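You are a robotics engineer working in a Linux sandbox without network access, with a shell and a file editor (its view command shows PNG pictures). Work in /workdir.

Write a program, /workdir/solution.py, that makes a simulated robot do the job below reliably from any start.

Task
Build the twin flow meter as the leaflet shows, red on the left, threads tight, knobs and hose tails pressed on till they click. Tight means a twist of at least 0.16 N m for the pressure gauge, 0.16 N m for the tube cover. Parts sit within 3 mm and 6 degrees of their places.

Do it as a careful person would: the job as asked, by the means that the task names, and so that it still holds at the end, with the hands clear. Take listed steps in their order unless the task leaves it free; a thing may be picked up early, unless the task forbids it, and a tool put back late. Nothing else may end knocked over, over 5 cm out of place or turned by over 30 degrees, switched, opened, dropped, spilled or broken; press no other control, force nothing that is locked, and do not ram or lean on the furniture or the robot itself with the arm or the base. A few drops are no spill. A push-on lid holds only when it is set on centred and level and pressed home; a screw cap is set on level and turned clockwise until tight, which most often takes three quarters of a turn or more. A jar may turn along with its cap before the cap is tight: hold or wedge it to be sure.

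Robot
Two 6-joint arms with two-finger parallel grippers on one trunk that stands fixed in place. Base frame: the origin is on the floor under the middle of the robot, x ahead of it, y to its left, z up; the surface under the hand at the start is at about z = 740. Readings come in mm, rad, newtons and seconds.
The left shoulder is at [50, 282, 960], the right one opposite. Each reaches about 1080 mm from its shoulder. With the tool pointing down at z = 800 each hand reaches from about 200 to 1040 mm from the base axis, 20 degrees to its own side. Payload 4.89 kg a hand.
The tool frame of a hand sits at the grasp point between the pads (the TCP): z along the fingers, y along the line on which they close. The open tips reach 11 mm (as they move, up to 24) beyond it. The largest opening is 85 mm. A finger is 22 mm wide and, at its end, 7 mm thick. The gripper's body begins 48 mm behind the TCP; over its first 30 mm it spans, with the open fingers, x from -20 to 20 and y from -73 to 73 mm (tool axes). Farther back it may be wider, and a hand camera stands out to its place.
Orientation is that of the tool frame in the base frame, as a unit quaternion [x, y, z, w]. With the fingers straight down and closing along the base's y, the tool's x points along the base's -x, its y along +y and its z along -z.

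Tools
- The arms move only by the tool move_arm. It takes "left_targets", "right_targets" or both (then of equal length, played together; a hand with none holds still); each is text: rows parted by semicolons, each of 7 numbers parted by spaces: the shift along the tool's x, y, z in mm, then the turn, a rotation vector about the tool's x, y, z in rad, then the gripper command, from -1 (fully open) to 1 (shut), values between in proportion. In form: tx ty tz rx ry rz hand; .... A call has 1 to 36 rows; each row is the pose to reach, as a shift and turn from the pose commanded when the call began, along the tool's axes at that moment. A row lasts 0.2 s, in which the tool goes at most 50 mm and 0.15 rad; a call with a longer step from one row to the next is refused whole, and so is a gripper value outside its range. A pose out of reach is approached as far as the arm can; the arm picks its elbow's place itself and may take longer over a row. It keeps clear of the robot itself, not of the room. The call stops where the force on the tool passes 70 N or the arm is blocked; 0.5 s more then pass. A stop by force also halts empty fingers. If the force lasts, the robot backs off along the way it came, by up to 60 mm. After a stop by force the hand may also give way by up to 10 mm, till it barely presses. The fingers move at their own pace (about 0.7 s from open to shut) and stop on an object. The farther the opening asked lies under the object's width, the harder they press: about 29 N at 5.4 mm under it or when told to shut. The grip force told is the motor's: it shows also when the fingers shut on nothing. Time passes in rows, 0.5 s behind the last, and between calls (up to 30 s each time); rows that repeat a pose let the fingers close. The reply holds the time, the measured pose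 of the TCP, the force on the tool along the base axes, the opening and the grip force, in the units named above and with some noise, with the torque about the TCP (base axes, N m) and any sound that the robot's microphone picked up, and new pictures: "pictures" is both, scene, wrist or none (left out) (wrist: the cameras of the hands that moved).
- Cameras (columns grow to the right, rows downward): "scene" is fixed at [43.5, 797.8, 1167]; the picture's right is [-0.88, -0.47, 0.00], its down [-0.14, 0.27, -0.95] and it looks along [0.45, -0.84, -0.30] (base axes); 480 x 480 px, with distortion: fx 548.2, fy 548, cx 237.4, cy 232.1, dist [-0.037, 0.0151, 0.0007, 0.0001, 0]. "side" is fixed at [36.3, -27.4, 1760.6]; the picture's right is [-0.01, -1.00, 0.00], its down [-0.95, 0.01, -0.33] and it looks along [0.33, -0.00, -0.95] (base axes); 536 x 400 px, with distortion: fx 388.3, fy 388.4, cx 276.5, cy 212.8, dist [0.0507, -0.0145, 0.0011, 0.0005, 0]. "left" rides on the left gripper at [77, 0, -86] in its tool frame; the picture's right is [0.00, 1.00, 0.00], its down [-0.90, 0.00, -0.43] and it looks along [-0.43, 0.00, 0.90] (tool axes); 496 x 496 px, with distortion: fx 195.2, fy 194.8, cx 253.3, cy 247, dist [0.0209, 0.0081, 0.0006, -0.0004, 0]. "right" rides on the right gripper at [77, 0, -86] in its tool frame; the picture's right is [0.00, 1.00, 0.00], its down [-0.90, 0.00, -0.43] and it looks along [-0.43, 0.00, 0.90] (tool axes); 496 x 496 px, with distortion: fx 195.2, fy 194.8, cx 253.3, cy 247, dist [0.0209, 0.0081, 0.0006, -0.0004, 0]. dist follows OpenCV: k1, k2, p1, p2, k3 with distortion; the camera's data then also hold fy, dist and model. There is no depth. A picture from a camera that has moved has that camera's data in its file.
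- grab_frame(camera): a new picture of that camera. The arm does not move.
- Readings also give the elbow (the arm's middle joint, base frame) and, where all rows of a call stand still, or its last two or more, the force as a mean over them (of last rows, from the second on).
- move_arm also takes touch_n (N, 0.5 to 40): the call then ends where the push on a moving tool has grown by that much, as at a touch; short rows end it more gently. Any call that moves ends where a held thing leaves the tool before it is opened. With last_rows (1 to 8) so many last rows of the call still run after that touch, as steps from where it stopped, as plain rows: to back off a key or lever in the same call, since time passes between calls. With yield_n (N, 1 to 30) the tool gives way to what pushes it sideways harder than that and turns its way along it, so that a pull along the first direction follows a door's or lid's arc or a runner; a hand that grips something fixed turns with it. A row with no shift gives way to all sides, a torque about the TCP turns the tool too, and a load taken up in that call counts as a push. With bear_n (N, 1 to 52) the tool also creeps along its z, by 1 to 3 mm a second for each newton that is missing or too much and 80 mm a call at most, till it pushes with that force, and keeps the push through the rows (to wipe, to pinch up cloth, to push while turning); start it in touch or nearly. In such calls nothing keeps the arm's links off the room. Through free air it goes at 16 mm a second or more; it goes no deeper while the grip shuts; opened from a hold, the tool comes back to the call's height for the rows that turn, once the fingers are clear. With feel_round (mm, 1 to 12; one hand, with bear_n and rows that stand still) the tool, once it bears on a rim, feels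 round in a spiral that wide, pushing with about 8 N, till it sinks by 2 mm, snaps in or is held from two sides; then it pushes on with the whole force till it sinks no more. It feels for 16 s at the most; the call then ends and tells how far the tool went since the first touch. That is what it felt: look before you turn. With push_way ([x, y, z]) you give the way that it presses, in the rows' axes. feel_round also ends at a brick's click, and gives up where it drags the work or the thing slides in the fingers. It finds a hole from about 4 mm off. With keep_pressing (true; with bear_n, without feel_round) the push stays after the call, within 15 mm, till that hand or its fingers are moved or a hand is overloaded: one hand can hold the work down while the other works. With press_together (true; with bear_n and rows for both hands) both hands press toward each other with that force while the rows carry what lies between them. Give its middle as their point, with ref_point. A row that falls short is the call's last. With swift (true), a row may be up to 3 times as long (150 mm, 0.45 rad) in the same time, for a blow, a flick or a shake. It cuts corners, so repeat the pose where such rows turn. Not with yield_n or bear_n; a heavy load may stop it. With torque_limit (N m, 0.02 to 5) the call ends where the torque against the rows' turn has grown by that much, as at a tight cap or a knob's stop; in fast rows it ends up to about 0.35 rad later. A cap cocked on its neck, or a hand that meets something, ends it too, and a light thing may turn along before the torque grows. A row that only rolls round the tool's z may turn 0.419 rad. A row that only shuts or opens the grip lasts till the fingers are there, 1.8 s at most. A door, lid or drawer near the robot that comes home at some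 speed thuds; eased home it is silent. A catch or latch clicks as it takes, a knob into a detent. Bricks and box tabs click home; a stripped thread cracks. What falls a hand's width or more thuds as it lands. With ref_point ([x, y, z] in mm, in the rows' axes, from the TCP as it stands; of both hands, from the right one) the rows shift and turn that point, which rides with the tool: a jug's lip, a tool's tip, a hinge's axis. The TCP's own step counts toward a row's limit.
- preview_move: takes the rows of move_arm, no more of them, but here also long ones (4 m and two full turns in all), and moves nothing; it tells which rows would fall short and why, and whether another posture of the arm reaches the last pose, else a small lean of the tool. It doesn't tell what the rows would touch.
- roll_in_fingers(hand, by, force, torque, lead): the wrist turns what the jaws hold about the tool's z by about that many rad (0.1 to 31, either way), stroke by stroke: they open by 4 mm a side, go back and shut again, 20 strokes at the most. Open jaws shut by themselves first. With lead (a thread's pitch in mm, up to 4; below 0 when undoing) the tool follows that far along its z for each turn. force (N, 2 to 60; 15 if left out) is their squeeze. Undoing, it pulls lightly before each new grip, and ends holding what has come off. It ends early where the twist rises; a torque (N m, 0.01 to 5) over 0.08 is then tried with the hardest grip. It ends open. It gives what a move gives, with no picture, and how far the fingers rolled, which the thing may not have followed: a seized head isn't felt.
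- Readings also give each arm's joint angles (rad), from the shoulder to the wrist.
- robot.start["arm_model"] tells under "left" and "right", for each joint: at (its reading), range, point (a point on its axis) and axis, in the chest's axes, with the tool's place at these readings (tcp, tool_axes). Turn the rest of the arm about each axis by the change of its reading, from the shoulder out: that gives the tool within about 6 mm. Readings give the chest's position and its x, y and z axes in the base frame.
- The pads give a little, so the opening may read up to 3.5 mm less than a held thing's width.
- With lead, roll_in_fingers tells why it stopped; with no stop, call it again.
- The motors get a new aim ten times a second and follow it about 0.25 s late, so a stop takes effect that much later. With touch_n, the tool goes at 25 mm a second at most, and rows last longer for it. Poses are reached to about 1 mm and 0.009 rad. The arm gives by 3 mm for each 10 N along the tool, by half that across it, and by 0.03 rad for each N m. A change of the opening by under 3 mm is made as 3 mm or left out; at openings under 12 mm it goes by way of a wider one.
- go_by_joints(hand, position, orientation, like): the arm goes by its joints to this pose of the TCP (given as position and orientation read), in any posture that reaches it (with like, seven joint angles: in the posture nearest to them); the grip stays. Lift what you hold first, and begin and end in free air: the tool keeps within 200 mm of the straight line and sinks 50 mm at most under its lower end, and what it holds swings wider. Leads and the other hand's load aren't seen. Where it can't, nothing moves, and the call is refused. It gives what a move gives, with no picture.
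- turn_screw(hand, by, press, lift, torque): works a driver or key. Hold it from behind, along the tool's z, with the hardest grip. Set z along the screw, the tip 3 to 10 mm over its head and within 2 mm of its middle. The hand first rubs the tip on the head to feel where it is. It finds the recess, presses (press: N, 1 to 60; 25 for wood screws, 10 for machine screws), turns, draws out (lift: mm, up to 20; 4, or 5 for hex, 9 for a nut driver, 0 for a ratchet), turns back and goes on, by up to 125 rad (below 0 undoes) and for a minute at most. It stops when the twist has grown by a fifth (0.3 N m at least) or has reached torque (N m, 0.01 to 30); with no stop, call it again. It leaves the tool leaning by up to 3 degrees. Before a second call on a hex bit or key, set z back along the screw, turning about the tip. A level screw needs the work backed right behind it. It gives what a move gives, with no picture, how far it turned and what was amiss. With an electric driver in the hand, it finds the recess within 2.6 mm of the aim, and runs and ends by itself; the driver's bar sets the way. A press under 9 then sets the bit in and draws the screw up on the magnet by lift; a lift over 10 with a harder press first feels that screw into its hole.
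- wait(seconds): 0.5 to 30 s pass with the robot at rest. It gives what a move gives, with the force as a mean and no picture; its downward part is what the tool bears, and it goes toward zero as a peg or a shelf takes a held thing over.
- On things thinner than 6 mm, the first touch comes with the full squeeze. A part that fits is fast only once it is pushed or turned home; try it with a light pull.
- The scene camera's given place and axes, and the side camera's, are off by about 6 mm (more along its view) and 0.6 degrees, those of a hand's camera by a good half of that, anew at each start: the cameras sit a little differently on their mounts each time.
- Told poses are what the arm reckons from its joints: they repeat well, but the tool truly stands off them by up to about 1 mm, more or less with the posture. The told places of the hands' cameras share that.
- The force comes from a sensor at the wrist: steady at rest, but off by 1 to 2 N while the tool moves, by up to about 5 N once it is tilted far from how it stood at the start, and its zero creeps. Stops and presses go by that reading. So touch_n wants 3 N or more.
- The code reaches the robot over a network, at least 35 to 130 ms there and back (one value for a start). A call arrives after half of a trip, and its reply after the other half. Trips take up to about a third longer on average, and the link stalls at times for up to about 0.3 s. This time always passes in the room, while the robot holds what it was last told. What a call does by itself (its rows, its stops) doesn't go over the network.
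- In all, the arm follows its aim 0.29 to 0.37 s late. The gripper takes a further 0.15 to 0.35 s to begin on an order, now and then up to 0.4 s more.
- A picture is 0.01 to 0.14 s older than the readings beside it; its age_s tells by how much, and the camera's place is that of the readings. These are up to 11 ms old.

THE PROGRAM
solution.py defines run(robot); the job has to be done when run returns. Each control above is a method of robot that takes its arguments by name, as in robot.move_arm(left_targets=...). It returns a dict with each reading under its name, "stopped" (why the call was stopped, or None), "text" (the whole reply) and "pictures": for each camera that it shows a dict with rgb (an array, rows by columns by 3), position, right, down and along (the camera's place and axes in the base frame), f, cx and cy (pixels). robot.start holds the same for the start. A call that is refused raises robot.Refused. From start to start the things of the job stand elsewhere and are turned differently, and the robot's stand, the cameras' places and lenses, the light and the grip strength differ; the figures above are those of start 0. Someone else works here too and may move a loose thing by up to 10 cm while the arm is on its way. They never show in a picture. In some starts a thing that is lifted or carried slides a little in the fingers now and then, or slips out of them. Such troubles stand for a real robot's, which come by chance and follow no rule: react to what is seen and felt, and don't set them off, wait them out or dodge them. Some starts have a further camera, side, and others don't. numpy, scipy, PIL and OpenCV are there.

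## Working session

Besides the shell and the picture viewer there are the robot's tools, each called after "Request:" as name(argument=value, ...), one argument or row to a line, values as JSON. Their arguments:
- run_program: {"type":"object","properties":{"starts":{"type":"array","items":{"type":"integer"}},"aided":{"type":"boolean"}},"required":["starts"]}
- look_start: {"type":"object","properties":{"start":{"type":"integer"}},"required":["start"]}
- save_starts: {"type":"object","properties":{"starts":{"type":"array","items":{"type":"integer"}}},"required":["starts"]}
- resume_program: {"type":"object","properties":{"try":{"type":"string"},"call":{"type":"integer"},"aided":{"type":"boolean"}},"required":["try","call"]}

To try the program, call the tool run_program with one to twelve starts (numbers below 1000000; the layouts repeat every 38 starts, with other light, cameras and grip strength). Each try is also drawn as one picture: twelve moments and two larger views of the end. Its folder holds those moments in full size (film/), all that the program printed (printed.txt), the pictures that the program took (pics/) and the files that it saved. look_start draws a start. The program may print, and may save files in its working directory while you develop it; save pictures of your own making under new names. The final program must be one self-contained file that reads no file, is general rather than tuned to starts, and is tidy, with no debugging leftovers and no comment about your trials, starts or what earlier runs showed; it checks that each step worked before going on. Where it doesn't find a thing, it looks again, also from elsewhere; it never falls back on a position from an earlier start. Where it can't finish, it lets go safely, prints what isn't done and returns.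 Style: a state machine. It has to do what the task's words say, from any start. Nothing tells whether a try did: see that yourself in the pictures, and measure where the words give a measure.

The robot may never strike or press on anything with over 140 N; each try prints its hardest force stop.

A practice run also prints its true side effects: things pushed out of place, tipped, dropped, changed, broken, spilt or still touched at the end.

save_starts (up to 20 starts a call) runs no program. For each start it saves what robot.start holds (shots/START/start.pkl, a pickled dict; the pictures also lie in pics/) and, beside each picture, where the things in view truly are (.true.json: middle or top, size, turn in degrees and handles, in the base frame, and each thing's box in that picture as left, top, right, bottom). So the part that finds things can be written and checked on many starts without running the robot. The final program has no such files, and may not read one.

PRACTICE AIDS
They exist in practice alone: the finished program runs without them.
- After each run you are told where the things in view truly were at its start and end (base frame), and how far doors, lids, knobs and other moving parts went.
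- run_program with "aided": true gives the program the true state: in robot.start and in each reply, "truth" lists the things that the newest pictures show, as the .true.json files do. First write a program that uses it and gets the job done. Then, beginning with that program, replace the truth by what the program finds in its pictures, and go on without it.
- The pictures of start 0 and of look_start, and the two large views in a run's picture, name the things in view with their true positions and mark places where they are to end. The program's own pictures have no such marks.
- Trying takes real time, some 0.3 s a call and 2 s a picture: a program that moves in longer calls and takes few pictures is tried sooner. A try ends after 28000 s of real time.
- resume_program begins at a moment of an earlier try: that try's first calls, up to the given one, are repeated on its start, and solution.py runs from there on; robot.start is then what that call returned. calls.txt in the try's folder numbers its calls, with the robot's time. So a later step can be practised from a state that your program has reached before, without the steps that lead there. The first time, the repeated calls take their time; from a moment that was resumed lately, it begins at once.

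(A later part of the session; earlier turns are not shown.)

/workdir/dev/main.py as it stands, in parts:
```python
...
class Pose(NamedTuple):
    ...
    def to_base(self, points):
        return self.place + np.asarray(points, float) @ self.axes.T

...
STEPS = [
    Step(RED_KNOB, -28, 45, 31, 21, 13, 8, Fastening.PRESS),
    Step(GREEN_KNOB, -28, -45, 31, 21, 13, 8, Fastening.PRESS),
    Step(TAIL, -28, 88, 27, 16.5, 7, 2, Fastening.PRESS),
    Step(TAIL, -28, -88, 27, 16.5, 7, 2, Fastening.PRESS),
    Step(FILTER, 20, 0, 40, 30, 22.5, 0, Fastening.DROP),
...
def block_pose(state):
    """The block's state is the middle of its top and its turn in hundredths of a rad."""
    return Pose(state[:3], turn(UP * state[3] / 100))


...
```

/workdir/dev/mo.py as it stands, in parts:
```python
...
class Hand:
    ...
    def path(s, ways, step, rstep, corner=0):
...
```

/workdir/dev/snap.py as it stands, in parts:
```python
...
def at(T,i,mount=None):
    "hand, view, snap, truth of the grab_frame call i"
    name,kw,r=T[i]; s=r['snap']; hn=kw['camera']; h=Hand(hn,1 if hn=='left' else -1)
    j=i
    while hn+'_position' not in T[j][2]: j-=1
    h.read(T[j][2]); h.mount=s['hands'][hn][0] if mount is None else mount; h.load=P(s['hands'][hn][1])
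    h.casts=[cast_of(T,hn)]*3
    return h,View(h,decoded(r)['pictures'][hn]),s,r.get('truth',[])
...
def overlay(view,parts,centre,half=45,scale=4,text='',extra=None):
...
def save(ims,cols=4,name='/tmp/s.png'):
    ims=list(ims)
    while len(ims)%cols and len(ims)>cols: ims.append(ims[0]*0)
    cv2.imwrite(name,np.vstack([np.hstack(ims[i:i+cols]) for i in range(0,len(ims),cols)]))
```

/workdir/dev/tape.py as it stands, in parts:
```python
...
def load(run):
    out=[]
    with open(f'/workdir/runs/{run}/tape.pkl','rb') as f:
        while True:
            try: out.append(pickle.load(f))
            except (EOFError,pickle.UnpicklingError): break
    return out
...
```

Request:
run_program(
  starts=[333,334,335,336,337,338,339,340,341],
)

```text
start 333: the program ran to its end; ended at 672 s after 475 calls; force stops 0; side effects: none; picture: runs/029_start333/film.png
truly, at the start (base frame, mm): sintered filter middle [293.0, 174.0, 749.0], turned 69.0 degrees; flow tube middle [448.0, 60.0, 792.0], turned -90.0 degrees; red float middle [221.0, -29.0, 749.0], turned 69.0 degrees; flow tube middle [448.0, -160.0, 792.0], turned -90.0 degrees; green float middle [398.0, 168.0, 745.0], turned 3.0 degrees; pressure gauge middle [441.0, -75.0, 771.0], turned -134.0 degrees; tube cover middle [440.0, 125.0, 801.0], turned -90.0 degrees; red valve knob middle [352.0, -198.0, 759.0], turned 118.0 degrees; hose tail middle [333.0, 96.0, 758.0], turned -85.0 degrees; tube cover middle [234.0, -139.0, 768.0], turned 119.0 degrees; green valve knob middle [241.0, 170.0, 754.0], turned -54.0 degrees; hose tail middle [425.0, -190.0, 758.0], turned -28.0 degrees; wire liner middle [440.0, 280.0, 794.0], turned -90.0 degrees; torch leaflet middle [592.0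, 385.0, 873.0], turned -90.0 degrees; push-on nozzle middle [430.0, 210.0, 780.0], turned -90.0 degrees; flow meter leaflet middle [592.0, -50.0, 873.0], turned -90.0 degrees
truly, at the end (base frame, mm): flow tube middle [344.0, -116.0, 828.0], turned -106.0 degrees; red float middle [344.0, 17.0, 817.0], turned 75.0 degrees; flow tube middle [344.0, 16.0, 828.0], turned -60.0 degrees; green float middle [344.0, -115.0, 817.0], turned 9.0 degrees; pressure gauge middle [340.0, -50.0, 827.0], turned -110.0 degrees; tube cover middle [344.0, 16.0, 838.0], turned -98.0 degrees; red valve knob middle [292.0, -5.0, 803.0], turned 178.0 degrees; hose tail middle [292.0, 38.0, 811.0], turned 120.0 degrees; tube cover middle [344.0, -116.0, 838.0], turned -110.0 degrees; green valve knob middle [292.0, -95.0, 803.0], turned -60.0 degrees; hose tail middle [292.0, -138.0, 811.0], turned -135.0 degrees; retaining knob middle [323.0, -423.0, 836.0], turned -90.0 degrees; retaining knob middle [323.0, -507.0, 836.0], turned -90.0 degrees; wire drive leaflet middle [592.0, -485.0, 873.0], turned -90.0 degrees; rusty drive roll middle [323.0, -423.0, 815.0], turned -90.0 degrees; torch neck middle [400.0, 500.0, 805.0], turned -90.0 degrees
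The flow meter is built.

start 334: the program ran to its end; ended at 764 s after 526 calls; force stops 0; side effects: none; picture: runs/029_start334/film.png
truly, at the start (base frame, mm): sintered filter middle [501.0, -161.0, 759.0], turned 68.0 degrees; flow tube middle [498.0, 10.0, 792.0], turned -90.0 degrees; red float middle [340.0, -248.0, 759.0], turned 31.0 degrees; flow tube middle [498.0, -210.0, 792.0], turned -90.0 degrees; green float middle [277.0, -35.0, 749.0], turned -22.0 degrees; pressure gauge middle [495.0, -100.0, 775.0], turned -90.0 degrees; tube cover middle [422.0, 92.0, 768.0], turned -58.0 degrees; red valve knob middle [287.0, -209.0, 759.0], turned 25.0 degrees; hose tail middle [485.0, -32.0, 758.0], turned -2.0 degrees; tube cover middle [490.0, -275.0, 801.0], turned -90.0 degrees; green valve knob middle [324.0, 66.0, 759.0], turned -61.0 degrees; hose tail middle [429.0, -301.0, 758.0], turned -121.0 degrees; light wall switch middle [736.0, 20.0, 1148.0], turned to 8.0 degrees (shut -8.0, open 8.0); room light switch middle [736.0, 220.0, 1148.0], turned to 8.0 degrees (shut -8.0, open 8.0); retaining knob middle [373.0, -473.0, 836.0], turned -90.0 degrees; wire liner middle [490.0, 230.0, 794.0], turned -90.0 degrees
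truly, at the end (base frame, mm): sintered filter middle [390.0, -100.0, 795.0], turned 64.0 degrees; flow tube middle [395.0, -35.0, 828.0], turned -89.0 degrees; red float middle [394.0, -34.0, 817.0], turned 65.0 degrees; flow tube middle [394.0, -166.0, 828.0], turned -90.0 degrees; green float middle [393.0, -167.0, 817.0], turned -42.0 degrees; pressure gauge middle [390.0, -100.0, 827.0], turned -79.0 degrees; tube cover middle [394.0, -166.0, 838.0], turned 93.0 degrees; red valve knob middle [343.0, -55.0, 803.0], turned 85.0 degrees; hose tail middle [343.0, -12.0, 811.0], turned 106.0 degrees; tube cover middle [395.0, -34.0, 838.0], turned -69.0 degrees; green valve knob middle [342.0, -145.0, 803.0], turned -75.0 degrees; hose tail middle [342.0, -188.0, 811.0], turned -135.0 degrees; retaining knob middle [373.0, -473.0, 836.0], turned -90.0 degrees; torch neck middle [450.0, 450.0, 805.0], turned -90.0 degrees; rusty drive roll middle [373.0, -473.0, 815.0], turned -90.0 degrees; neck sleeve middle [495.0, 510.0, 784.0], turned -90.0 degrees
truly, parts that move: light wall switch turns from -8 (shut) to 8 (open) degrees: 8 at the start, 8 to 8 on the way, 8 at the end; room light switch turns from -8 (shut) to 8 (open) degrees: 8 at the start, 8 to 8 on the way, 8 at the end
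pick: the part slipped out of the fingers
The flow meter is built.

start 335: the program ran to its end; ended at 718 s after 501 calls; force stops 0; side effects: none; picture: runs/029_start335/film.png
truly, at the start (base frame, mm): sintered filter middle [547.0, -19.0, 759.0], turned -94.0 degrees; flow tube middle [548.0, 60.0, 792.0], turned -90.0 degrees; red float middle [559.0, -298.0, 759.0], turned 10.0 degrees; flow tube middle [548.0, -160.0, 792.0], turned -90.0 degrees; green float middle [529.0, 96.0, 759.0], turned -89.0 degrees; pressure gauge middle [330.0, 33.0, 761.0], turned 12.0 degrees; tube cover middle [536.0, 162.0, 768.0], turned 66.0 degrees; red valve knob middle [397.0, -199.0, 759.0], turned 159.0 degrees; hose tail middle [466.0, 170.0, 749.0], turned 79.0 degrees; tube cover middle [540.0, -225.0, 801.0], turned -90.0 degrees; green valve knob middle [398.0, 143.0, 759.0], turned 56.0 degrees; hose tail middle [487.0, -226.0, 758.0], turned 64.0 degrees; room light switch middle [786.0, 270.0, 1148.0], turned to 8.0 degrees (shut -8.0, open 8.0); wire drive leaflet middle [692.0, -485.0, 873.0], turned -90.0 degrees; light wall switch middle [786.0, 70.0, 1148.0], turned to 8.0 degrees (shut -8.0, open 8.0); wire liner middle [540.0, 280.0, 794.0], turned -90.0 degrees
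truly, at the end (base frame, mm): flow tube middle [444.0, 16.0, 828.0], turned -86.0 degrees; red float middle [445.0, 16.0, 817.0], turned 57.0 degrees; flow tube middle [445.0, -115.0, 828.0], turned -74.0 degrees; green float middle [445.0, -116.0, 817.0], turned -75.0 degrees; pressure gauge middle [441.0, -49.0, 827.0], turned 15.0 degrees; tube cover middle [445.0, -115.0, 838.0], turned 112.0 degrees; red valve knob middle [393.0, -5.0, 803.0], turned 176.0 degrees; hose tail middle [393.0, -138.0, 811.0], turned -180.0 degrees; tube cover middle [445.0, 17.0, 838.0], turned -51.0 degrees; green valve knob middle [393.0, -95.0, 803.0], turned 27.0 degrees; hose tail middle [393.0, 38.0, 811.0], turned -104.0 degrees; retaining knob middle [423.0, -423.0, 836.0], turned -90.0 degrees; retaining knob middle [423.0, -507.0, 836.0], turned -90.0 degrees; wire drive leaflet middle [692.0, -485.0, 873.0], turned -90.0 degrees; rusty drive roll middle [423.0, -423.0, 815.0], turned -90.0 degrees; torch neck middle [500.0, 500.0, 805.0], turned -90.0 degrees
truly, parts that move: room light switch turns from -8 (shut) to 8 (open) degrees: 8 at the start, 8 to 8 on the way, 8 at the end; light wall switch turns from -8 (shut) to 8 (open) degrees: 8 at the start, 8 to 8 on the way, 8 at the end
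The flow meter is built.

start 336: the program ran to its end; ended at 736 s after 540 calls; force stops 0; side effects: none; picture: runs/029_start336/film.png
truly, at the start (base frame, mm): sintered filter middle [323.0, -125.0, 745.0], turned 94.0 degrees; flow tube middle [548.0, 160.0, 792.0], turned -90.0 degrees; red float middle [453.0, -142.0, 759.0], turned 89.0 degrees; flow tube middle [548.0, -60.0, 792.0], turned -90.0 degrees; green float middle [322.0, 159.0, 745.0], turned 89.0 degrees; pressure gauge middle [545.0, 79.0, 771.0], turned 47.0 degrees; tube cover middle [335.0, 268.0, 763.0], turned -90.0 degrees; red valve knob middle [323.0, 1.0, 754.0], turned 58.0 degrees; hose tail middle [460.0, 297.0, 758.0], turned 116.0 degrees; tube cover middle [550.0, -164.0, 769.0], turned -127.0 degrees; green valve knob middle [415.0, 220.0, 759.0], turned 17.0 degrees; hose tail middle [441.0, -97.0, 758.0], turned 4.0 degrees; wire liner middle [540.0, 380.0, 794.0], turned -90.0 degrees; push-on nozzle middle [530.0, 310.0, 780.0], turned -90.0 degrees; heavy contact tip middle [465.0, 360.0, 769.0], turned -90.0 degrees; torch leaflet middle [692.0, 485.0, 873.0], turned -90.0 degrees
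truly, at the end (base frame, mm): sintered filter middle [440.0, 50.0, 795.0], turned 30.0 degrees; flow tube middle [445.0, 116.0, 828.0], turned -90.0 degrees; red float middle [444.0, 116.0, 817.0], turned 109.0 degrees; flow tube middle [443.0, -16.0, 828.0], turned -90.0 degrees; green float middle [443.0, -15.0, 817.0], turned 1.0 degrees; pressure gauge middle [440.0, 50.0, 827.0], turned 41.0 degrees; tube cover middle [444.0, 116.0, 838.0], turned -166.0 degrees; red valve knob middle [392.0, 95.0, 803.0], turned 60.0 degrees; hose tail middle [392.0, -38.0, 811.0], turned 106.0 degrees; tube cover middle [444.0, -16.0, 838.0], turned -98.0 degrees; green valve knob middle [392.0, 5.0, 803.0], turned -16.0 degrees; hose tail middle [392.0, 138.0, 811.0], turned 119.0 degrees; retaining knob middle [423.0, -407.0, 836.0], turned -90.0 degrees; wire liner middle [540.0, 380.0, 794.0], turned -90.0 degrees; torch leaflet middle [692.0, 485.0, 873.0], turned -90.0 degrees; burnt drive roll middle [423.0, -407.0, 815.0], turned -90.0 degrees
inspect: the hose tail is not where it was
The flow meter is built.

start 337: the program ran to its end; ended at 688 s after 536 calls; force stops 0; side effects: none; picture: runs/029_start337/film.png
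truly, at the start (base frame, mm): sintered filter middle [411.0, 89.0, 759.0], turned -64.0 degrees; flow tube middle [548.0, 60.0, 792.0], turned -90.0 degrees; red float middle [313.0, -123.0, 749.0], turned 107.0 degrees; flow tube middle [548.0, -160.0, 792.0], turned -90.0 degrees; green float middle [549.0, 99.0, 759.0], turned 177.0 degrees; pressure gauge middle [546.0, -21.0, 771.0], turned -55.0 degrees; tube cover middle [484.0, 175.0, 769.0], turned -65.0 degrees; red valve knob middle [410.0, -239.0, 759.0], turned 3.0 degrees; hose tail middle [480.0, 93.0, 775.0], turned -90.0 degrees; tube cover middle [514.0, -247.0, 769.0], turned -52.0 degrees; green valve knob middle [371.0, 92.0, 759.0], turned 90.0 degrees; hose tail middle [442.0, -191.0, 758.0], turned 168.0 degrees; light wall switch middle [786.0, 70.0, 1148.0], turned to 8.0 degrees (shut -8.0, open 8.0); wire drive leaflet middle [692.0, -485.0, 873.0], turned -90.0 degrees; push-on nozzle middle [530.0, 210.0, 780.0], turned -90.0 degrees; room light switch middle [786.0, 270.0, 1148.0], turned to 8.0 degrees (shut -8.0, open 8.0)
truly, at the end (base frame, mm): sintered filter middle [439.0, -50.0, 795.0], turned -93.0 degrees; flow tube middle [444.0, 15.0, 828.0], turned -90.0 degrees; red float middle [443.0, 16.0, 817.0], turned 103.0 degrees; flow tube middle [443.0, -116.0, 828.0], turned -75.0 degrees; green float middle [442.0, -116.0, 817.0], turned 160.0 degrees; pressure gauge middle [440.0, -50.0, 827.0], turned -61.0 degrees; tube cover middle [444.0, 16.0, 838.0], turned 100.0 degrees; red valve knob middle [392.0, -5.0, 803.0], turned 13.0 degrees; hose tail middle [392.0, 38.0, 811.0], turned -95.0 degrees; tube cover middle [443.0, -116.0, 838.0], turned -128.0 degrees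; green valve knob middle [391.0, -95.0, 803.0], turned 73.0 degrees; hose tail middle [391.0, -138.0, 811.0], turned -121.0 degrees; retaining knob middle [423.0, -423.0, 836.0], turned -90.0 degrees; retaining knob middle [423.0, -507.0, 836.0], turned -90.0 degrees; wire drive leaflet middle [692.0, -485.0, 873.0], turned -90.0 degrees; rusty drive roll middle [423.0, -423.0, 815.0], turned -90.0 degrees
truly, parts that move: light wall switch turns from -8 (shut) to 8 (open) degrees: 8 at the start, 8 to 8 on the way, 8 at the end; room light switch turns from -8 (shut) to 8 (open) degrees: 8 at the start, 8 to 8 on the way, 8 at the end
pick: the part slipped out of the fingers
pick: the part slipped out of the fingers
The flow meter is built.

start 338: the program ran to its end; ended at 656 s after 456 calls; force stops 0; side effects: none; picture: runs/029_start338/film.png
truly, at the start (base frame, mm): sintered filter middle [382.0, 309.0, 759.0], turned 99.0 degrees; flow tube middle [498.0, 110.0, 792.0], turned -90.0 degrees; red float middle [463.0, -135.0, 759.0], turned 74.0 degrees; flow tube middle [498.0, -110.0, 792.0], turned -90.0 degrees; green float middle [278.0, -16.0, 749.0], turned -149.0 degrees; pressure gauge middle [419.0, 175.0, 771.0], turned -1.0 degrees; tube cover middle [490.0, 175.0, 801.0], turned -90.0 degrees; red valve knob middle [274.0, -219.0, 749.0], turned 22.0 degrees; hose tail middle [488.0, 32.0, 758.0], turned 38.0 degrees; tube cover middle [512.0, -265.0, 769.0], turned 56.0 degrees; green valve knob middle [331.0, 159.0, 759.0], turned -39.0 degrees; hose tail middle [389.0, -151.0, 758.0], turned 1.0 degrees; room light switch middle [736.0, 320.0, 1148.0], turned to 8.0 degrees (shut -8.0, open 8.0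); flow meter leaflet middle [642.0, 0.0, 873.0], turned -90.0 degrees; torch leaflet middle [642.0, 435.0, 873.0], turned -90.0 degrees; light wall switch middle [736.0, 120.0, 1148.0], turned to 8.0 degrees (shut -8.0, open 8.0)
truly, at the end (base frame, mm): sintered filter middle [390.0, 0.0, 795.0], turned 35.0 degrees; flow tube middle [394.0, 66.0, 828.0], turned -90.0 degrees; red float middle [393.0, 67.0, 817.0], turned 105.0 degrees; flow tube middle [395.0, -66.0, 828.0], turned -75.0 degrees; green float middle [394.0, -67.0, 817.0], turned -160.0 degrees; pressure gauge middle [390.0, 0.0, 827.0], turned -8.0 degrees; tube cover middle [394.0, 66.0, 838.0], turned -96.0 degrees; red valve knob middle [342.0, 45.0, 803.0], turned 67.0 degrees; hose tail middle [342.0, -88.0, 811.0], turned -119.0 degrees; tube cover middle [394.0, -66.0, 838.0], turned -111.0 degrees; green valve knob middle [342.0, -45.0, 803.0], turned -40.0 degrees; hose tail middle [342.0, 88.0, 811.0], turned -106.0 degrees; retaining knob middle [373.0, -457.0, 836.0], turned -90.0 degrees; retaining knob middle [373.0, -373.0, 836.0], turned -90.0 degrees; wire drive leaflet middle [642.0, -435.0, 873.0], turned -90.0 degrees; torch leaflet middle [642.0, 435.0, 873.0], turned -90.0 degrees
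truly, parts that move: room light switch turns from -8 (shut) to 8 (open) degrees: 8 at the start, 8 to 8 on the way, 8 at the end; light wall switch turns from -8 (shut) to 8 (open) degrees: 8 at the start, 8 to 8 on the way, 8 at the end
The flow meter is built.

start 339: the program ran to its end; ended at 588 s after 450 calls; force stops 0; side effects: none; picture: runs/029_start339/film.png
truly, at the start (base frame, mm): sintered filter middle [364.0, 215.0, 759.0], turned -36.0 degrees; flow tube middle [448.0, 60.0, 792.0], turned -90.0 degrees; red float middle [419.0, -102.0, 759.0], turned -53.0 degrees; flow tube middle [448.0, -160.0, 792.0], turned -90.0 degrees; green float middle [247.0, -46.0, 759.0], turned -13.0 degrees; pressure gauge middle [445.0, -50.0, 775.0], turned -90.0 degrees; tube cover middle [354.0, 150.0, 769.0], turned -177.0 degrees; red valve knob middle [254.0, -193.0, 759.0], turned -58.0 degrees; hose tail middle [348.0, 100.0, 758.0], turned -83.0 degrees; tube cover middle [387.0, -237.0, 768.0], turned 51.0 degrees; green valve knob middle [242.0, 112.0, 759.0], turned 129.0 degrees; hose tail middle [455.0, -274.0, 754.0], turned -15.0 degrees; light wall switch middle [686.0, 70.0, 1148.0], turned to 8.0 degrees (shut -8.0, open 8.0); wire liner middle [440.0, 280.0, 794.0], turned -90.0 degrees; push-on nozzle middle [430.0, 210.0, 780.0], turned -90.0 degrees; flow meter leaflet middle [592.0, -50.0, 873.0], turned -90.0 degrees
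truly, at the end (base frame, mm): sintered filter middle [340.0, -51.0, 795.0], turned -90.0 degrees; flow tube middle [344.0, 16.0, 828.0], turned -105.0 degrees; red float middle [345.0, 15.0, 817.0], turned -76.0 degrees; flow tube middle [344.0, -117.0, 828.0], turned -74.0 degrees; green float middle [344.0, -117.0, 817.0], turned -21.0 degrees; pressure gauge middle [340.0, -50.0, 827.0], turned -96.0 degrees; tube cover middle [344.0, -116.0, 838.0], turned 116.0 degrees; red valve knob middle [292.0, -5.0, 803.0], turned -27.0 degrees; hose tail middle [293.0, 38.0, 811.0], turned 119.0 degrees; tube cover middle [344.0, 16.0, 838.0], turned -82.0 degrees; green valve knob middle [292.0, -95.0, 803.0], turned 114.0 degrees; hose tail middle [292.0, -138.0, 811.0], turned -168.0 degrees; retaining knob middle [323.0, -423.0, 836.0], turned -90.0 degrees; retaining knob middle [323.0, -507.0, 836.0], turned -90.0 degrees; wire drive leaflet middle [592.0, -485.0, 873.0], turned -90.0 degrees; rusty drive roll middle [323.0, -423.0, 815.0], turned -90.0 degrees
truly, parts that move: light wall switch turns from -8 (shut) to 8 (open) degrees: 8 at the start, 8 to 8 on the way, 8 at the end
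The flow meter is built.

start 340: the program ran to its end; ended at 763 s after 550 calls; force stops 0; side effects: none; picture: runs/029_start340/film.png
truly, at the start (base frame, mm): sintered filter middle [329.0, 243.0, 759.0], turned 159.0 degrees; flow tube middle [498.0, 210.0, 792.0], turned -90.0 degrees; red float middle [299.0, 77.0, 759.0], turned 57.0 degrees; flow tube middle [498.0, -10.0, 792.0], turned -90.0 degrees; green float middle [383.0, 393.0, 759.0], turned -152.0 degrees; pressure gauge middle [480.0, 125.0, 771.0], turned 93.0 degrees; tube cover middle [470.0, 300.0, 768.0], turned -65.0 degrees; red valve knob middle [272.0, -8.0, 749.0], turned -152.0 degrees; hose tail middle [410.0, 314.0, 749.0], turned -79.0 degrees; tube cover middle [315.0, -88.0, 768.0], turned 110.0 degrees; green valve knob middle [307.0, 294.0, 759.0], turned -50.0 degrees; hose tail middle [417.0, -62.0, 758.0], turned -26.0 degrees; torch leaflet middle [642.0, 535.0, 873.0], turned -90.0 degrees; wire liner middle [490.0, 430.0, 794.0], turned -90.0 degrees; room light switch middle [736.0, 420.0, 1148.0], turned to 8.0 degrees (shut -8.0, open 8.0); push-on nozzle middle [480.0, 360.0, 780.0], turned -90.0 degrees
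truly, at the end (base frame, mm): sintered filter middle [391.0, 99.0, 795.0], turned 129.0 degrees; flow tube middle [396.0, 165.0, 828.0], turned -91.0 degrees; flow tube middle [395.0, 33.0, 828.0], turned -90.0 degrees; green float middle [394.0, 32.0, 817.0], turned 160.0 degrees; pressure gauge middle [391.0, 99.0, 827.0], turned 103.0 degrees; tube cover middle [394.0, 33.0, 838.0], turned 73.0 degrees; red valve knob middle [343.0, 145.0, 803.0], turned -153.0 degrees; hose tail middle [342.0, 12.0, 811.0], turned 64.0 degrees; tube cover middle [395.0, 165.0, 838.0], turned -85.0 degrees; green valve knob middle [342.0, 55.0, 803.0], turned -114.0 degrees; hose tail middle [344.0, 188.0, 811.0], turned -91.0 degrees; wire liner middle [490.0, 430.0, 794.0], turned -90.0 degrees; retaining knob middle [373.0, -357.0, 836.0], turned -90.0 degrees; torch leaflet middle [642.0, 535.0, 873.0], turned -90.0 degrees; push-on nozzle middle [480.0, 360.0, 780.0], turned -90.0 degrees; burnt drive roll middle [373.0, -357.0, 815.0], turned -90.0 degrees
truly, parts that move: room light switch turns from -8 (shut) to 8 (open) degrees: 8 at the start, 8 to 8 on the way, 8 at the end; light wall switch turns from -8 (shut) to 8 (open) degrees: 8 at the start, 8 to 8 on the way, 8 at the end
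inspect: the hose tail is not where it was
The flow meter is built.

start 341: the program ran to its end; ended at 681 s after 483 calls; force stops 0; side effects: none; picture: runs/029_start341/film.png
truly, at the start (base frame, mm): sintered filter middle [451.0, -130.0, 759.0], turned 35.0 degrees; flow tube middle [598.0, 160.0, 792.0], turned -90.0 degrees; red float middle [428.0, -85.0, 759.0], turned 26.0 degrees; flow tube middle [598.0, -60.0, 792.0], turned -90.0 degrees; green float middle [488.0, 360.0, 759.0], turned 159.0 degrees; pressure gauge middle [415.0, 265.0, 765.0], turned 53.0 degrees; tube cover middle [526.0, 265.0, 769.0], turned -42.0 degrees; red valve knob middle [389.0, -126.0, 759.0], turned -175.0 degrees; hose tail middle [505.0, 198.0, 758.0], turned 101.0 degrees; tube cover middle [604.0, 13.0, 769.0], turned -136.0 degrees; green valve knob middle [387.0, 170.0, 759.0], turned -62.0 degrees; hose tail middle [613.0, -114.0, 758.0], turned -70.0 degrees; wire liner middle [590.0, 380.0, 794.0], turned -90.0 degrees; push-on nozzle middle [580.0, 310.0, 780.0], turned -90.0 degrees; retaining knob middle [473.0, -323.0, 836.0], turned -90.0 degrees; room light switch middle [836.0, 370.0, 1148.0], turned to 8.0 degrees (shut -8.0, open 8.0)
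truly, at the end (base frame, mm): sintered filter middle [490.0, 50.0, 795.0], turned 71.0 degrees; flow tube middle [494.0, 115.0, 828.0], turned -90.0 degrees; red float middle [493.0, 116.0, 817.0], turned 64.0 degrees; flow tube middle [493.0, -17.0, 828.0], turned -90.0 degrees; green float middle [493.0, -17.0, 817.0], turned 61.0 degrees; pressure gauge middle [490.0, 50.0, 827.0], turned 66.0 degrees; tube cover middle [494.0, 115.0, 838.0], turned 128.0 degrees; red valve knob middle [442.0, 95.0, 803.0], turned -161.0 degrees; hose tail middle [442.0, 138.0, 811.0], turned 119.0 degrees; tube cover middle [494.0, -17.0, 838.0], turned 94.0 degrees; green valve knob middle [442.0, 5.0, 803.0], turned -79.0 degrees; hose tail middle [441.0, -38.0, 811.0], turned -106.0 degrees; retaining knob middle [473.0, -407.0, 836.0], turned -90.0 degrees; wire liner middle [590.0, 380.0, 794.0], turned -90.0 degrees; torch leaflet middle [742.0, 485.0, 873.0], turned -90.0 degrees; burnt drive roll middle [473.0, -407.0, 815.0], turned -90.0 degrees
truly, parts that move: room light switch turns from -8 (shut) to 8 (open) degrees: 8 at the start, 8 to 8 on the way, 8 at the end
The flow meter is built.
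```

View /workdir/runs/029_start340/film.png

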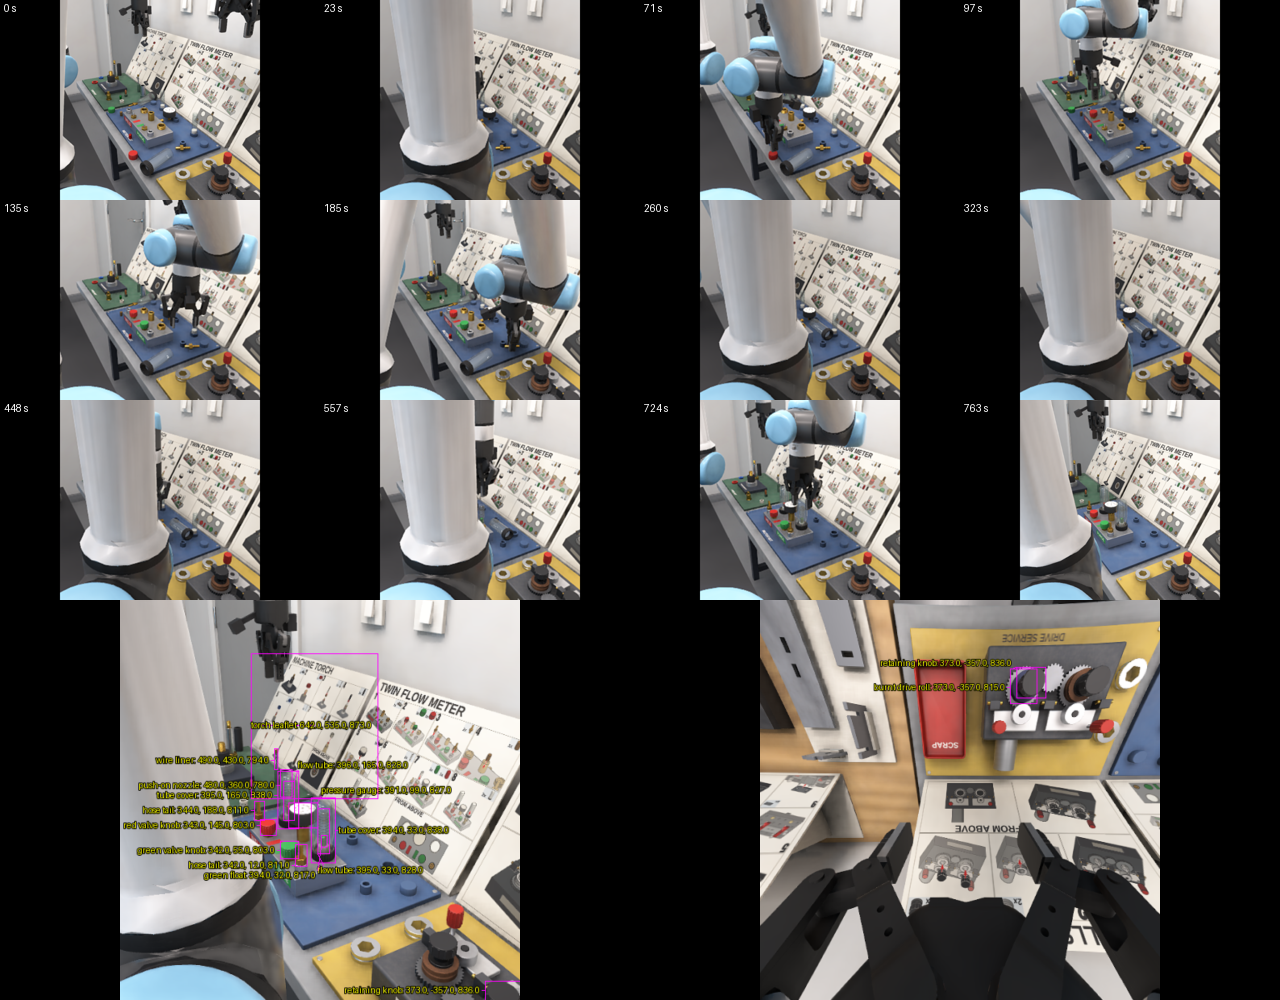

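```bash
cd /workdir; for s in 336 340; do f=runs/029_start$s/log.txt; n=$(grep -n TROUBLE $f | head -1 | cut -d: -f1); sed -n "$((n-24)),$((n))p" $f | cut -c1-170; grep "found \[" $f | grep -o "('hose tail[^)]*)" ; echo ....; done; grep -A14 "SEAT left red float" runs/029_start340/log.txt | cut -c1-170;  grep -A8 "CHECK left red float" runs/029_start340/log.txt | cut -c1-170
```

```text
    #82 99.8 l1 [414.8, 219.6, 778.8] w26.5 F[-0.0, 0.0, 0.0] Tz0.00 
    #83 101.1 l3 [414.9, 219.3, 808.5] w26.5 F[0.0, 1.0, -0.0] Tz-0.05 
SEAT right green knob #83 t101 pic30 left
    #85 104.8 l13 [392.2, 4.5, 845.4] w26.5 F[-0.0, 0.0, 0.0] Tz-0.01 
  block [419.8, 49.5, -0.0] q0.90
  load no truth
    #87 105.8 l1 [392.1, 4.6, 840.8] w26.5 F[-1.0, 0.0, 0.0] Tz0.01 
    #88 107.9 l7 [391.8, 4.7, 825.5] w26.5 F[0.0, 0.0, -0.0] Tz-0.01 {'touch_n': 4.0}
PRESS right green knob #88 t108 pic31 left
    #89 110.6 l14 [392.3, 4.5, 816.6] w26.5 F[0.0, -1.0, -3.0] Tz0.04 {'touch_n': 26.0} heard: snap stopped in row 11 (left hand): touch
RELEASE right green knob #89 t111 pic31 left
    #90 112.2 l1 [392.0, 5.2, 817.7] w39.2 F[-1.0, 1.0, -0.0] Tz0.00 
    #91 113.5 l3 [391.7, 5.4, 852.6] w39.2 F[-0.0, -0.0, -0.0] Tz-0.03 
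CHECK right green knob #91 t114 pic31 left
    #92 115.2 l2 [391.9, 3.9, 887.8] w84.8 F[0.0, 1.0, 0.0] Tz-0.02 
  block [419.9, 49.7, 0.1] q0.89
  seated True no truth
CHOOSE left hose tail #93 t115 pic32 left
    #94 119.3 l8 [551.2, 599.2, 1001.9] w84.8 F[-0.0, 1.0, -0.0] Tz0.00 
  chose right PASS_ON c27 tilt0 w17+10 [21.0, -147.0, -27.0]
INSPECT left hose tail #95 t119 pic32 right
    #97 121.8 r8 [459.0, -26.1, 900.2] w28.1 F[-1.0, 0.0, 1.0] Tz0.01 
    #100 123.3 r3 [471.9, -165.7, 899.8] w28.1 F[-0.0, 0.0, 0.0] Tz0.01 
    #102 125.2 r5 [431.2, -98.5, 813.0] w28.1 F[-1.0, -0.0, 1.0] Tz0.03 
  TROUBLE the hose tail is not where it was
('hose tail', [40.0, 247.0, -27.0], 90, 0.79)
('hose tail', [21.0, -147.0, -27.0], 90, 0.76)
('hose tail', [40.0, 247.0, -27.0], 90, 0.82)
('hose tail', [-48.0, -157.0, -27.0], 90, 0.67)
....
    #81 106.0 r8 [306.1, 294.0, 779.0] w36.4 F[0.0, 0.0, -1.0] Tz0.02 {'touch_n': 4.0}
    #82 107.5 r1 [306.1, 293.9, 779.1] w26.8 F[0.0, 0.0, -1.0] Tz0.03 
    #83 108.9 r3 [305.9, 293.8, 808.6] w26.8 F[0.0, 0.0, -1.0] Tz0.00 
SEAT right green knob #83 t109 pic30 right
    #85 112.6 r14 [344.0, 55.2, 847.8] w26.8 F[1.0, -0.0, -1.0] Tz0.02 
  block [370.7, 100.4, -0.2] q0.72
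  load no truth
    #87 113.8 r1 [342.1, 56.2, 842.3] w26.8 F[0.0, 1.0, 0.0] Tz0.02 
    #88 115.9 r7 [342.2, 55.4, 828.7] w26.8 F[0.0, 1.0, -2.0] Tz0.01 {'touch_n': 4.0} stopped in row 7 (right hand): touch
PRESS right green knob #88 t116 pic31 right
    #89 119.0 r14 [341.4, 55.6, 815.7] w26.8 F[-0.0, 1.0, -5.0] Tz0.03 {'touch_n': 26.0} heard: snap stopped in row 13 (right hand): touch
RELEASE right green knob #89 t119 pic31 right
    #90 120.4 r1 [342.5, 55.4, 817.5] w38.4 F[0.0, 1.0, -0.0] Tz0.01 
    #91 121.8 r3 [342.7, 55.9, 852.4] w38.4 F[-0.0, -1.0, -0.0] Tz0.00 
CHECK right green knob #91 t122 pic31 right
    #92 123.6 r2 [342.6, 55.0, 887.9] w84.8 F[1.0, -0.0, -1.0] Tz0.00 
  block [370.2, 100.4, -0.1] q0.88
  seated True no truth
CHOOSE left hose tail #93 t124 pic32 right
  chose right MOVE c68 tilt0 w46+10 [47.0, -161.0, -27.0]
INSPECT left hose tail #94 t124 pic32 right
    #96 126.3 r4 [366.3, -7.8, 900.1] w55.9 F[1.0, 0.0, -1.0] Tz0.01 
    #99 127.9 r3 [491.1, -70.4, 899.7] w55.9 F[0.0, 1.0, -1.0] Tz0.00 
    #101 129.8 r5 [416.8, -60.2, 815.9] w55.9 F[-0.0, 0.0, -0.0] Tz0.03 
  TROUBLE the hose tail is not where it was
('hose tail', [40.0, 214.0, -37.0], 90, 0.73)
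('hose tail', [47.0, -161.0, -27.0], 90, 0.71)
('hose tail', [40.0, 214.0, -37.0], 90, 0.75)
('hose tail', [76.0, -168.0, -27.0], 90, 0.67)
....
SEAT left red float #399 t521 pic103 left
    #401 524.4 l10 [394.3, 163.9, 915.2] w10.3 F[-1.0, -0.0, 0.0] Tz-0.01 
  block [370.4, 99.0, -0.1] q0.86
  load no truth
    #403 525.5 l1 [394.4, 165.0, 910.1] w10.3 F[-0.0, -0.0, 0.0] Tz0.02 
    #404 527.2 l5 [394.4, 164.7, 898.0] w10.3 F[-1.0, 0.0, 0.0] Tz0.02 {'touch_n': 4.0}
RELEASE left red float #404 t527 pic104 left
    #405 528.6 l1 [394.4, 164.8, 898.0] w22.1 F[-1.0, 0.0, -0.0] Tz0.02 
    #406 530.0 l3 [394.2, 165.0, 933.0] w22.1 F[-1.0, 0.0, -1.0] Tz-0.01 
CHECK left red float #406 t530 pic104 left
    #407 531.3 l3 [468.6, 184.7, 921.5] w84.8 F[-1.0, -0.0, 0.0] Tz0.01 
  block [370.5, 98.6, -0.1] q0.80
  seated True no truth
CHOOSE right green float #408 t531 pic105 left
  chose left SEAT c10 tilt0 w10+10 [12.0, 293.0, -27.0]
CHECK left red float #406 t530 pic104 left
    #407 531.3 l3 [468.6, 184.7, 921.5] w84.8 F[-1.0, -0.0, 0.0] Tz0.01 
  block [370.5, 98.6, -0.1] q0.80
  seated True no truth
CHOOSE right green float #408 t531 pic105 left
  chose left SEAT c10 tilt0 w10+10 [12.0, 293.0, -27.0]
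INSPECT right green float #409 t531 pic105 left
    #411 536.7 l4 [457.0, 398.6, 916.1] w19.9 F[-1.0, -0.0, -0.0] Tz0.00 
    #414 538.0 l2 [404.3, 469.5, 916.5] w19.9 F[-0.0, -0.0, 0.0] Tz-0.01 
```

```bash
cd /workdir; cat dev/snap.py | head -50; ls runs/029_start340/ runs/029_start340/pics | head -20; ls runs/029_start340/pics | wc -l
```

```text
"""Rebuild views / parts from a tape's snapshots with the present program."""
import sys; sys.path.insert(0,'/workdir/dev')
from tape import *
import main as M
from main import *
KINDS={k.name:k for k in (RED_KNOB,GREEN_KNOB,RED_FLOAT,GREEN_FLOAT,FILTER,TAIL,GAUGE,TUBE,COVER)}
TN={'pressure gauge':GAUGE,'tube cover':COVER,'red valve knob':RED_KNOB,'green valve knob':GREEN_KNOB,'flow tube':TUBE,'hose tail':TAIL,'sintered filter':FILTER,'red float':RED_FLOAT,'green float':GREEN_FLOAT}
def P(t): return t and Part(KINDS[t[0]],t[1].copy(),t[2].copy(),t[3])
def r1(v,n=1): return np.round(np.asarray(v,float),n).tolist()
_C={}
def cast_of(T,hn):
    key=(T[0][2]['left_position'][0],T[0][2]['right_position'][0],len(T),hn)
    if key not in _C:
        h=Hand(hn,1 if hn=='left' else -1)
        for i in [i for i in range(len(T)) if T[i][0]=='grab_frame' and T[i][1]['camera']==hn][:14]:
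            j=i
            while hn+'_position' not in T[j][2]: j-=1
            h.read(T[j][2]); View(h,decoded(T[i][2])['pictures'][hn])
        _C[key]=np.median(h.casts,0)
    return _C[key]
def at(T,i,mount=None):
    "hand, view, snap, truth of the grab_frame call i"
    name,kw,r=T[i]; s=r['snap']; hn=kw['camera']; h=Hand(hn,1 if hn=='left' else -1)
    j=i
    while hn+'_position' not in T[j][2]: j-=1
    h.read(T[j][2]); h.mount=s['hands'][hn][0] if mount is None else mount; h.load=P(s['hands'][hn][1])
    h.casts=[cast_of(T,hn)]*3
    return h,View(h,decoded(r)['pictures'][hn]),s,r.get('truth',[])
def bench_of(s):
    b=Bench(block_pose(s['block']),Pose(*s['mat'])); b.loose=[P(p) for p in s['loose']]; b.mounted=[st.part(st.home) for st in STEPS[:s['step']]]; return b
def true_of(p,truth):
    L=[t for t in truth if TN.get(t['name']) is p.kind]
    return min(L,key=lambda t:norm(p.middle-t['centre'])) if L else None
def overlay(view,parts,centre,half=45,scale=4,text='',extra=None):
    c=view.project(np.array(centre,float)); x0,y0=np.round(c-half).astype(int)
    im=cv2.warpAffine(np.clip(view.image,0,255).astype(np.uint8),np.float32([[scale,0,-x0*scale+(scale-1)/2],[0,scale,-y0*scale+(scale-1)/2]]),(2*half*scale,)*2,flags=cv2.INTER_CUBIC)[:,:,::-1].copy()
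    def dot(px,col):
        for u,v in px: cv2.circle(im,(int((u-x0)*scale+(scale-1)/2),int((v-y0)*scale+(scale-1)/2)),1,col,-1)
    for p,col in zip(parts,((255,0,255),(0,255,255),(255,255,0))):
        o=part_outline(p,view); dot(view.project(o.points[o.weights>0.05]),col)
    if extra is not None: dot(view.project(extra),(0,0,255))
    cv2.putText(im,text,(3,14),0,.45,(255,255,255),1); return im
def save(ims,cols=4,name='/tmp/s.png'):
    ims=list(ims)
    while len(ims)%cols and len(ims)>cols: ims.append(ims[0]*0)
    cv2.imwrite(name,np.vstack([np.hstack(ims[i:i+cols]) for i in range(0,len(ims),cols)]))
runs/029_start340/:
calls.txt
film
film.png
log.txt
pics
printed.txt
solution.py
tape.pkl

runs/029_start340/pics:
000_left.json
000_left.png
000_right.json
000_right.png
000_scene.json
000_scene.png
000_side.json
000_side.png
002_right.json
252
```

```bash
cd /workdir; cat > /tmp/v.py <<'E'
import sys; sys.path.insert(0,'/workdir/dev')
from snap import *
T=load('029_start340')
ims=[]
for i,(n,kw,r) in enumerate(T):
    if n=='grab_frame' and r['snap']['state']=='CHECK' and r['snap']['step']>=8:
        h,v,s,_=at(T,i); b=block_pose(s['block']); st=STEPS[s['step']]
        ims.append(overlay(v,[],b.to_base((st.x,st.y,35)),half=50,scale=3,text=str(st)))
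save(ims)
E
python3 /tmp/v.py
```

```text
(no output)
```

View /tmp/s.png

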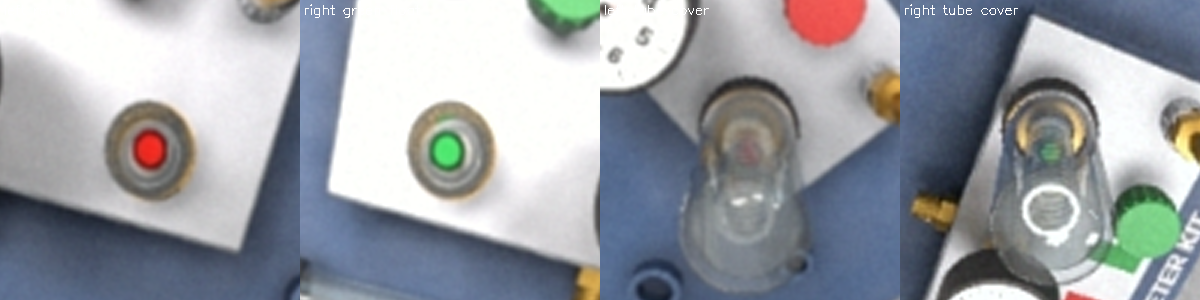

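```bash
cd /workdir; for r in 028_start325 029_start334 029_start337; do f=runs/$r/log.txt; for n in $(grep -n TROUBLE $f | cut -d: -f1); do sed -n "$((n-8)),$((n))p" $f | cut -c1-170; echo; done;  grep "found \[" $f | tail -n +2 | cut -c1-700; echo ....; done
```

```text
  seen q0.72 no truth SEAT c3 tilt0 w18+10
PICK left flow tube #238 t325 pic55 left
    #239 327.1 l1 [498.4, 10.6, 875.9] w27.9 F[-0.0, 0.0, 1.0] Tz0.01 
    #240 329.5 l8 [498.9, 10.4, 836.2] w27.9 F[-0.0, 0.0, 1.0] Tz0.00 {'touch_n': 4.0}
    #241 331.1 l1 [498.9, 10.3, 836.2] w17.7 F[-0.0, 0.0, 1.0] Tz0.01 
    #242 332.5 l3 [498.5, 10.4, 866.4] w17.7 F[0.0, 0.0, -0.0] Tz-0.01 
SEAT left flow tube #242 t332 pic55 left
    #244 334.0 l11 [498.5, 10.6, 960.6] w0.0 F[0.0, 0.0, 0.0] Tz0.02  stopped in row 4 (left hand): the held thing left the tool
  TROUBLE the part slipped out of the fingers

  block [369.3, -99.6, 785.7, -0.2] found [('tube cover', [121.0, 175.0, 16.0], 0, 0.43), ('tube cover', [120.0, -175.0, 16.0], 0, 0.36), ('flow tube', [128.0, -110.0, 7.0], 0, 0.74), ('flow tube', [128.0, 110.0, 7.0], 0, 0.69), ('red float', [43.0, -144.0, -27.0], 0, 0.71), ('green float', [-74.0, 67.0, -27.0], 0, 0.64)]
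....
    #100 137.8 l3 [506.8, -103.4, 899.7] w27.2 F[0.0, 0.0, 0.0] Tz0.05 
    #102 139.9 l5 [464.1, -30.4, 812.1] w27.2 F[0.0, -0.0, 0.0] Tz0.09 
  seen q0.74 no truth MOVE c63 tilt15 w17+10
PICK left hose tail #104 t140 pic35 left
    #105 142.1 l1 [462.9, -31.0, 812.2] w27.2 F[-0.0, -0.0, 0.0] Tz0.08 
    #106 144.3 l7 [472.5, -31.8, 779.5] w27.2 F[0.0, -0.0, 0.0] Tz0.04 {'touch_n': 4.0}
    #107 145.7 l1 [472.3, -32.1, 781.3] w17.6 F[-1.0, -0.0, 4.0] Tz0.06 
    #108 146.8 l3 [472.3, -31.9, 805.9] w0.0 F[0.0, 0.0, -0.0] Tz0.05  stopped in row 3 (left hand): the held thing left the tool
  TROUBLE the part slipped out of the fingers

  block [370.1, -99.7, 785.5, -0.2] found [('gauge', [125.0, 0.0, -11.0], 0, 0.77), ('tube cover', [51.0, 192.0, -18.0], 92, 0.6), ('tube cover', [120.0, -175.0, 16.0], 0, 0.39), ('flow tube', [127.0, 110.0, 7.0], 0, 0.7), ('flow tube', [128.0, -110.0, 7.0], 0, 0.66), ('hose tail', [59.0, -201.0, -27.0], 87, 0.76), ('hose tail', [118.0, 64.0, -27.0], 90, 0.76), ('filter', [130.0, -61.0, -27.0], 0, 0.72), ('red float', [-30.0, -148.0, -27.0], 0, 0.69), ('green float', [-94.0, 65.0, -37.0], 0, 0.93)]
....
    #99 121.3 l3 [465.3, 18.8, 900.5] w17.7 F[0.0, 0.0, -0.0] Tz0.00 
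    #101 122.9 l4 [479.0, 92.1, 844.1] w17.7 F[-0.0, 0.0, 0.0] Tz0.00 
  seen q0.56 no truth SEAT c7 tilt0 w8+10
PICK left hose tail #103 t123 pic35 left
    #104 124.8 l1 [479.0, 92.5, 844.2] w17.7 F[0.0, 0.0, -0.0] Tz0.00 
    #105 127.1 l8 [480.0, 92.9, 806.4] w17.7 F[0.0, 0.0, 1.0] Tz0.00 {'touch_n': 4.0}
    #106 128.6 l1 [479.9, 92.8, 806.4] w7.1 F[-0.0, 0.0, 0.0] Tz0.00 
    #107 129.8 l3 [479.3, 92.9, 835.9] w0.0 F[0.0, -0.0, -1.0] Tz-0.01  stopped in row 3 (left hand): the held thing left the tool
  TROUBLE the part slipped out of the fingers

    #157 177.9 l3 [522.0, 30.8, 899.3] w18.0 F[0.0, 1.0, -0.0] Tz0.00 
    #159 179.4 l4 [480.6, 92.5, 844.4] w18.0 F[-0.0, 0.0, -0.0] Tz0.00 
  seen q0.75 no truth SEAT c7 tilt0 w8+10
PICK left hose tail #161 t179 pic64 left
    #162 181.4 l1 [479.8, 91.9, 844.4] w18.0 F[-0.0, 0.0, -0.0] Tz0.01 
    #163 183.7 l8 [479.7, 91.8, 806.4] w18.0 F[0.0, 0.0, -0.0] Tz0.01 {'touch_n': 4.0}
    #164 185.0 l1 [479.7, 91.8, 806.4] w7.1 F[0.0, 0.0, -0.0] Tz0.01 
    #165 186.2 l3 [479.1, 92.5, 835.9] w0.0 F[-0.0, 0.0, -0.0] Tz0.00  stopped in row 3 (left hand): the held thing left the tool
  TROUBLE the part slipped out of the fingers

  block [419.9, -50.7, 786.0, -0.5] found [('gauge', [126.0, 29.0, -15.0], 0, 0.75), ('tube cover', [93.0, -197.0, -17.0], 93, 0.78), ('tube cover', [63.0, 225.0, -17.0], 93, 0.6), ('flow tube', [128.0, -110.0, 7.0], 0, 0.67), ('flow tube', [128.0, 110.0, 7.0], 0, 0.67), ('hose tail', [60.0, 143.0, -11.0], 0, 0.77), ('hose tail', [22.0, -140.0, -27.0], 90, 0.66), ('filter', [-9.0, 140.0, -27.0], 0, 0.73), ('red float', [-107.0, -73.0, -37.0], 0, 0.95), ('green float', [129.0, 149.0, -27.0], 0, 0.65)]
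  block [419.6, -51.3, 786.0, -0.1] found [('gauge', [126.0, 29.0, -15.0], 0, 0.75), ('tube cover', [93.0, -198.0, -16.0], 92, 0.77), ('tube cover', [63.0, 225.0, -18.0], 93, 0.6), ('flow tube', [128.0, -110.0, 7.0], 0, 0.73), ('flow tube', [128.0, 110.0, 7.0], 0, 0.69), ('hose tail', [22.0, -140.0, -27.0], 90, 0.76), ('hose tail', [60.0, 143.0, -11.0], 0, 0.64), ('filter', [-9.0, 139.0, -27.0], 0, 0.68), ('red float', [-107.0, -73.0, -37.0], 0, 0.97), ('green float', [129.0, 149.0, -27.0], 0, 0.73)]
....
```

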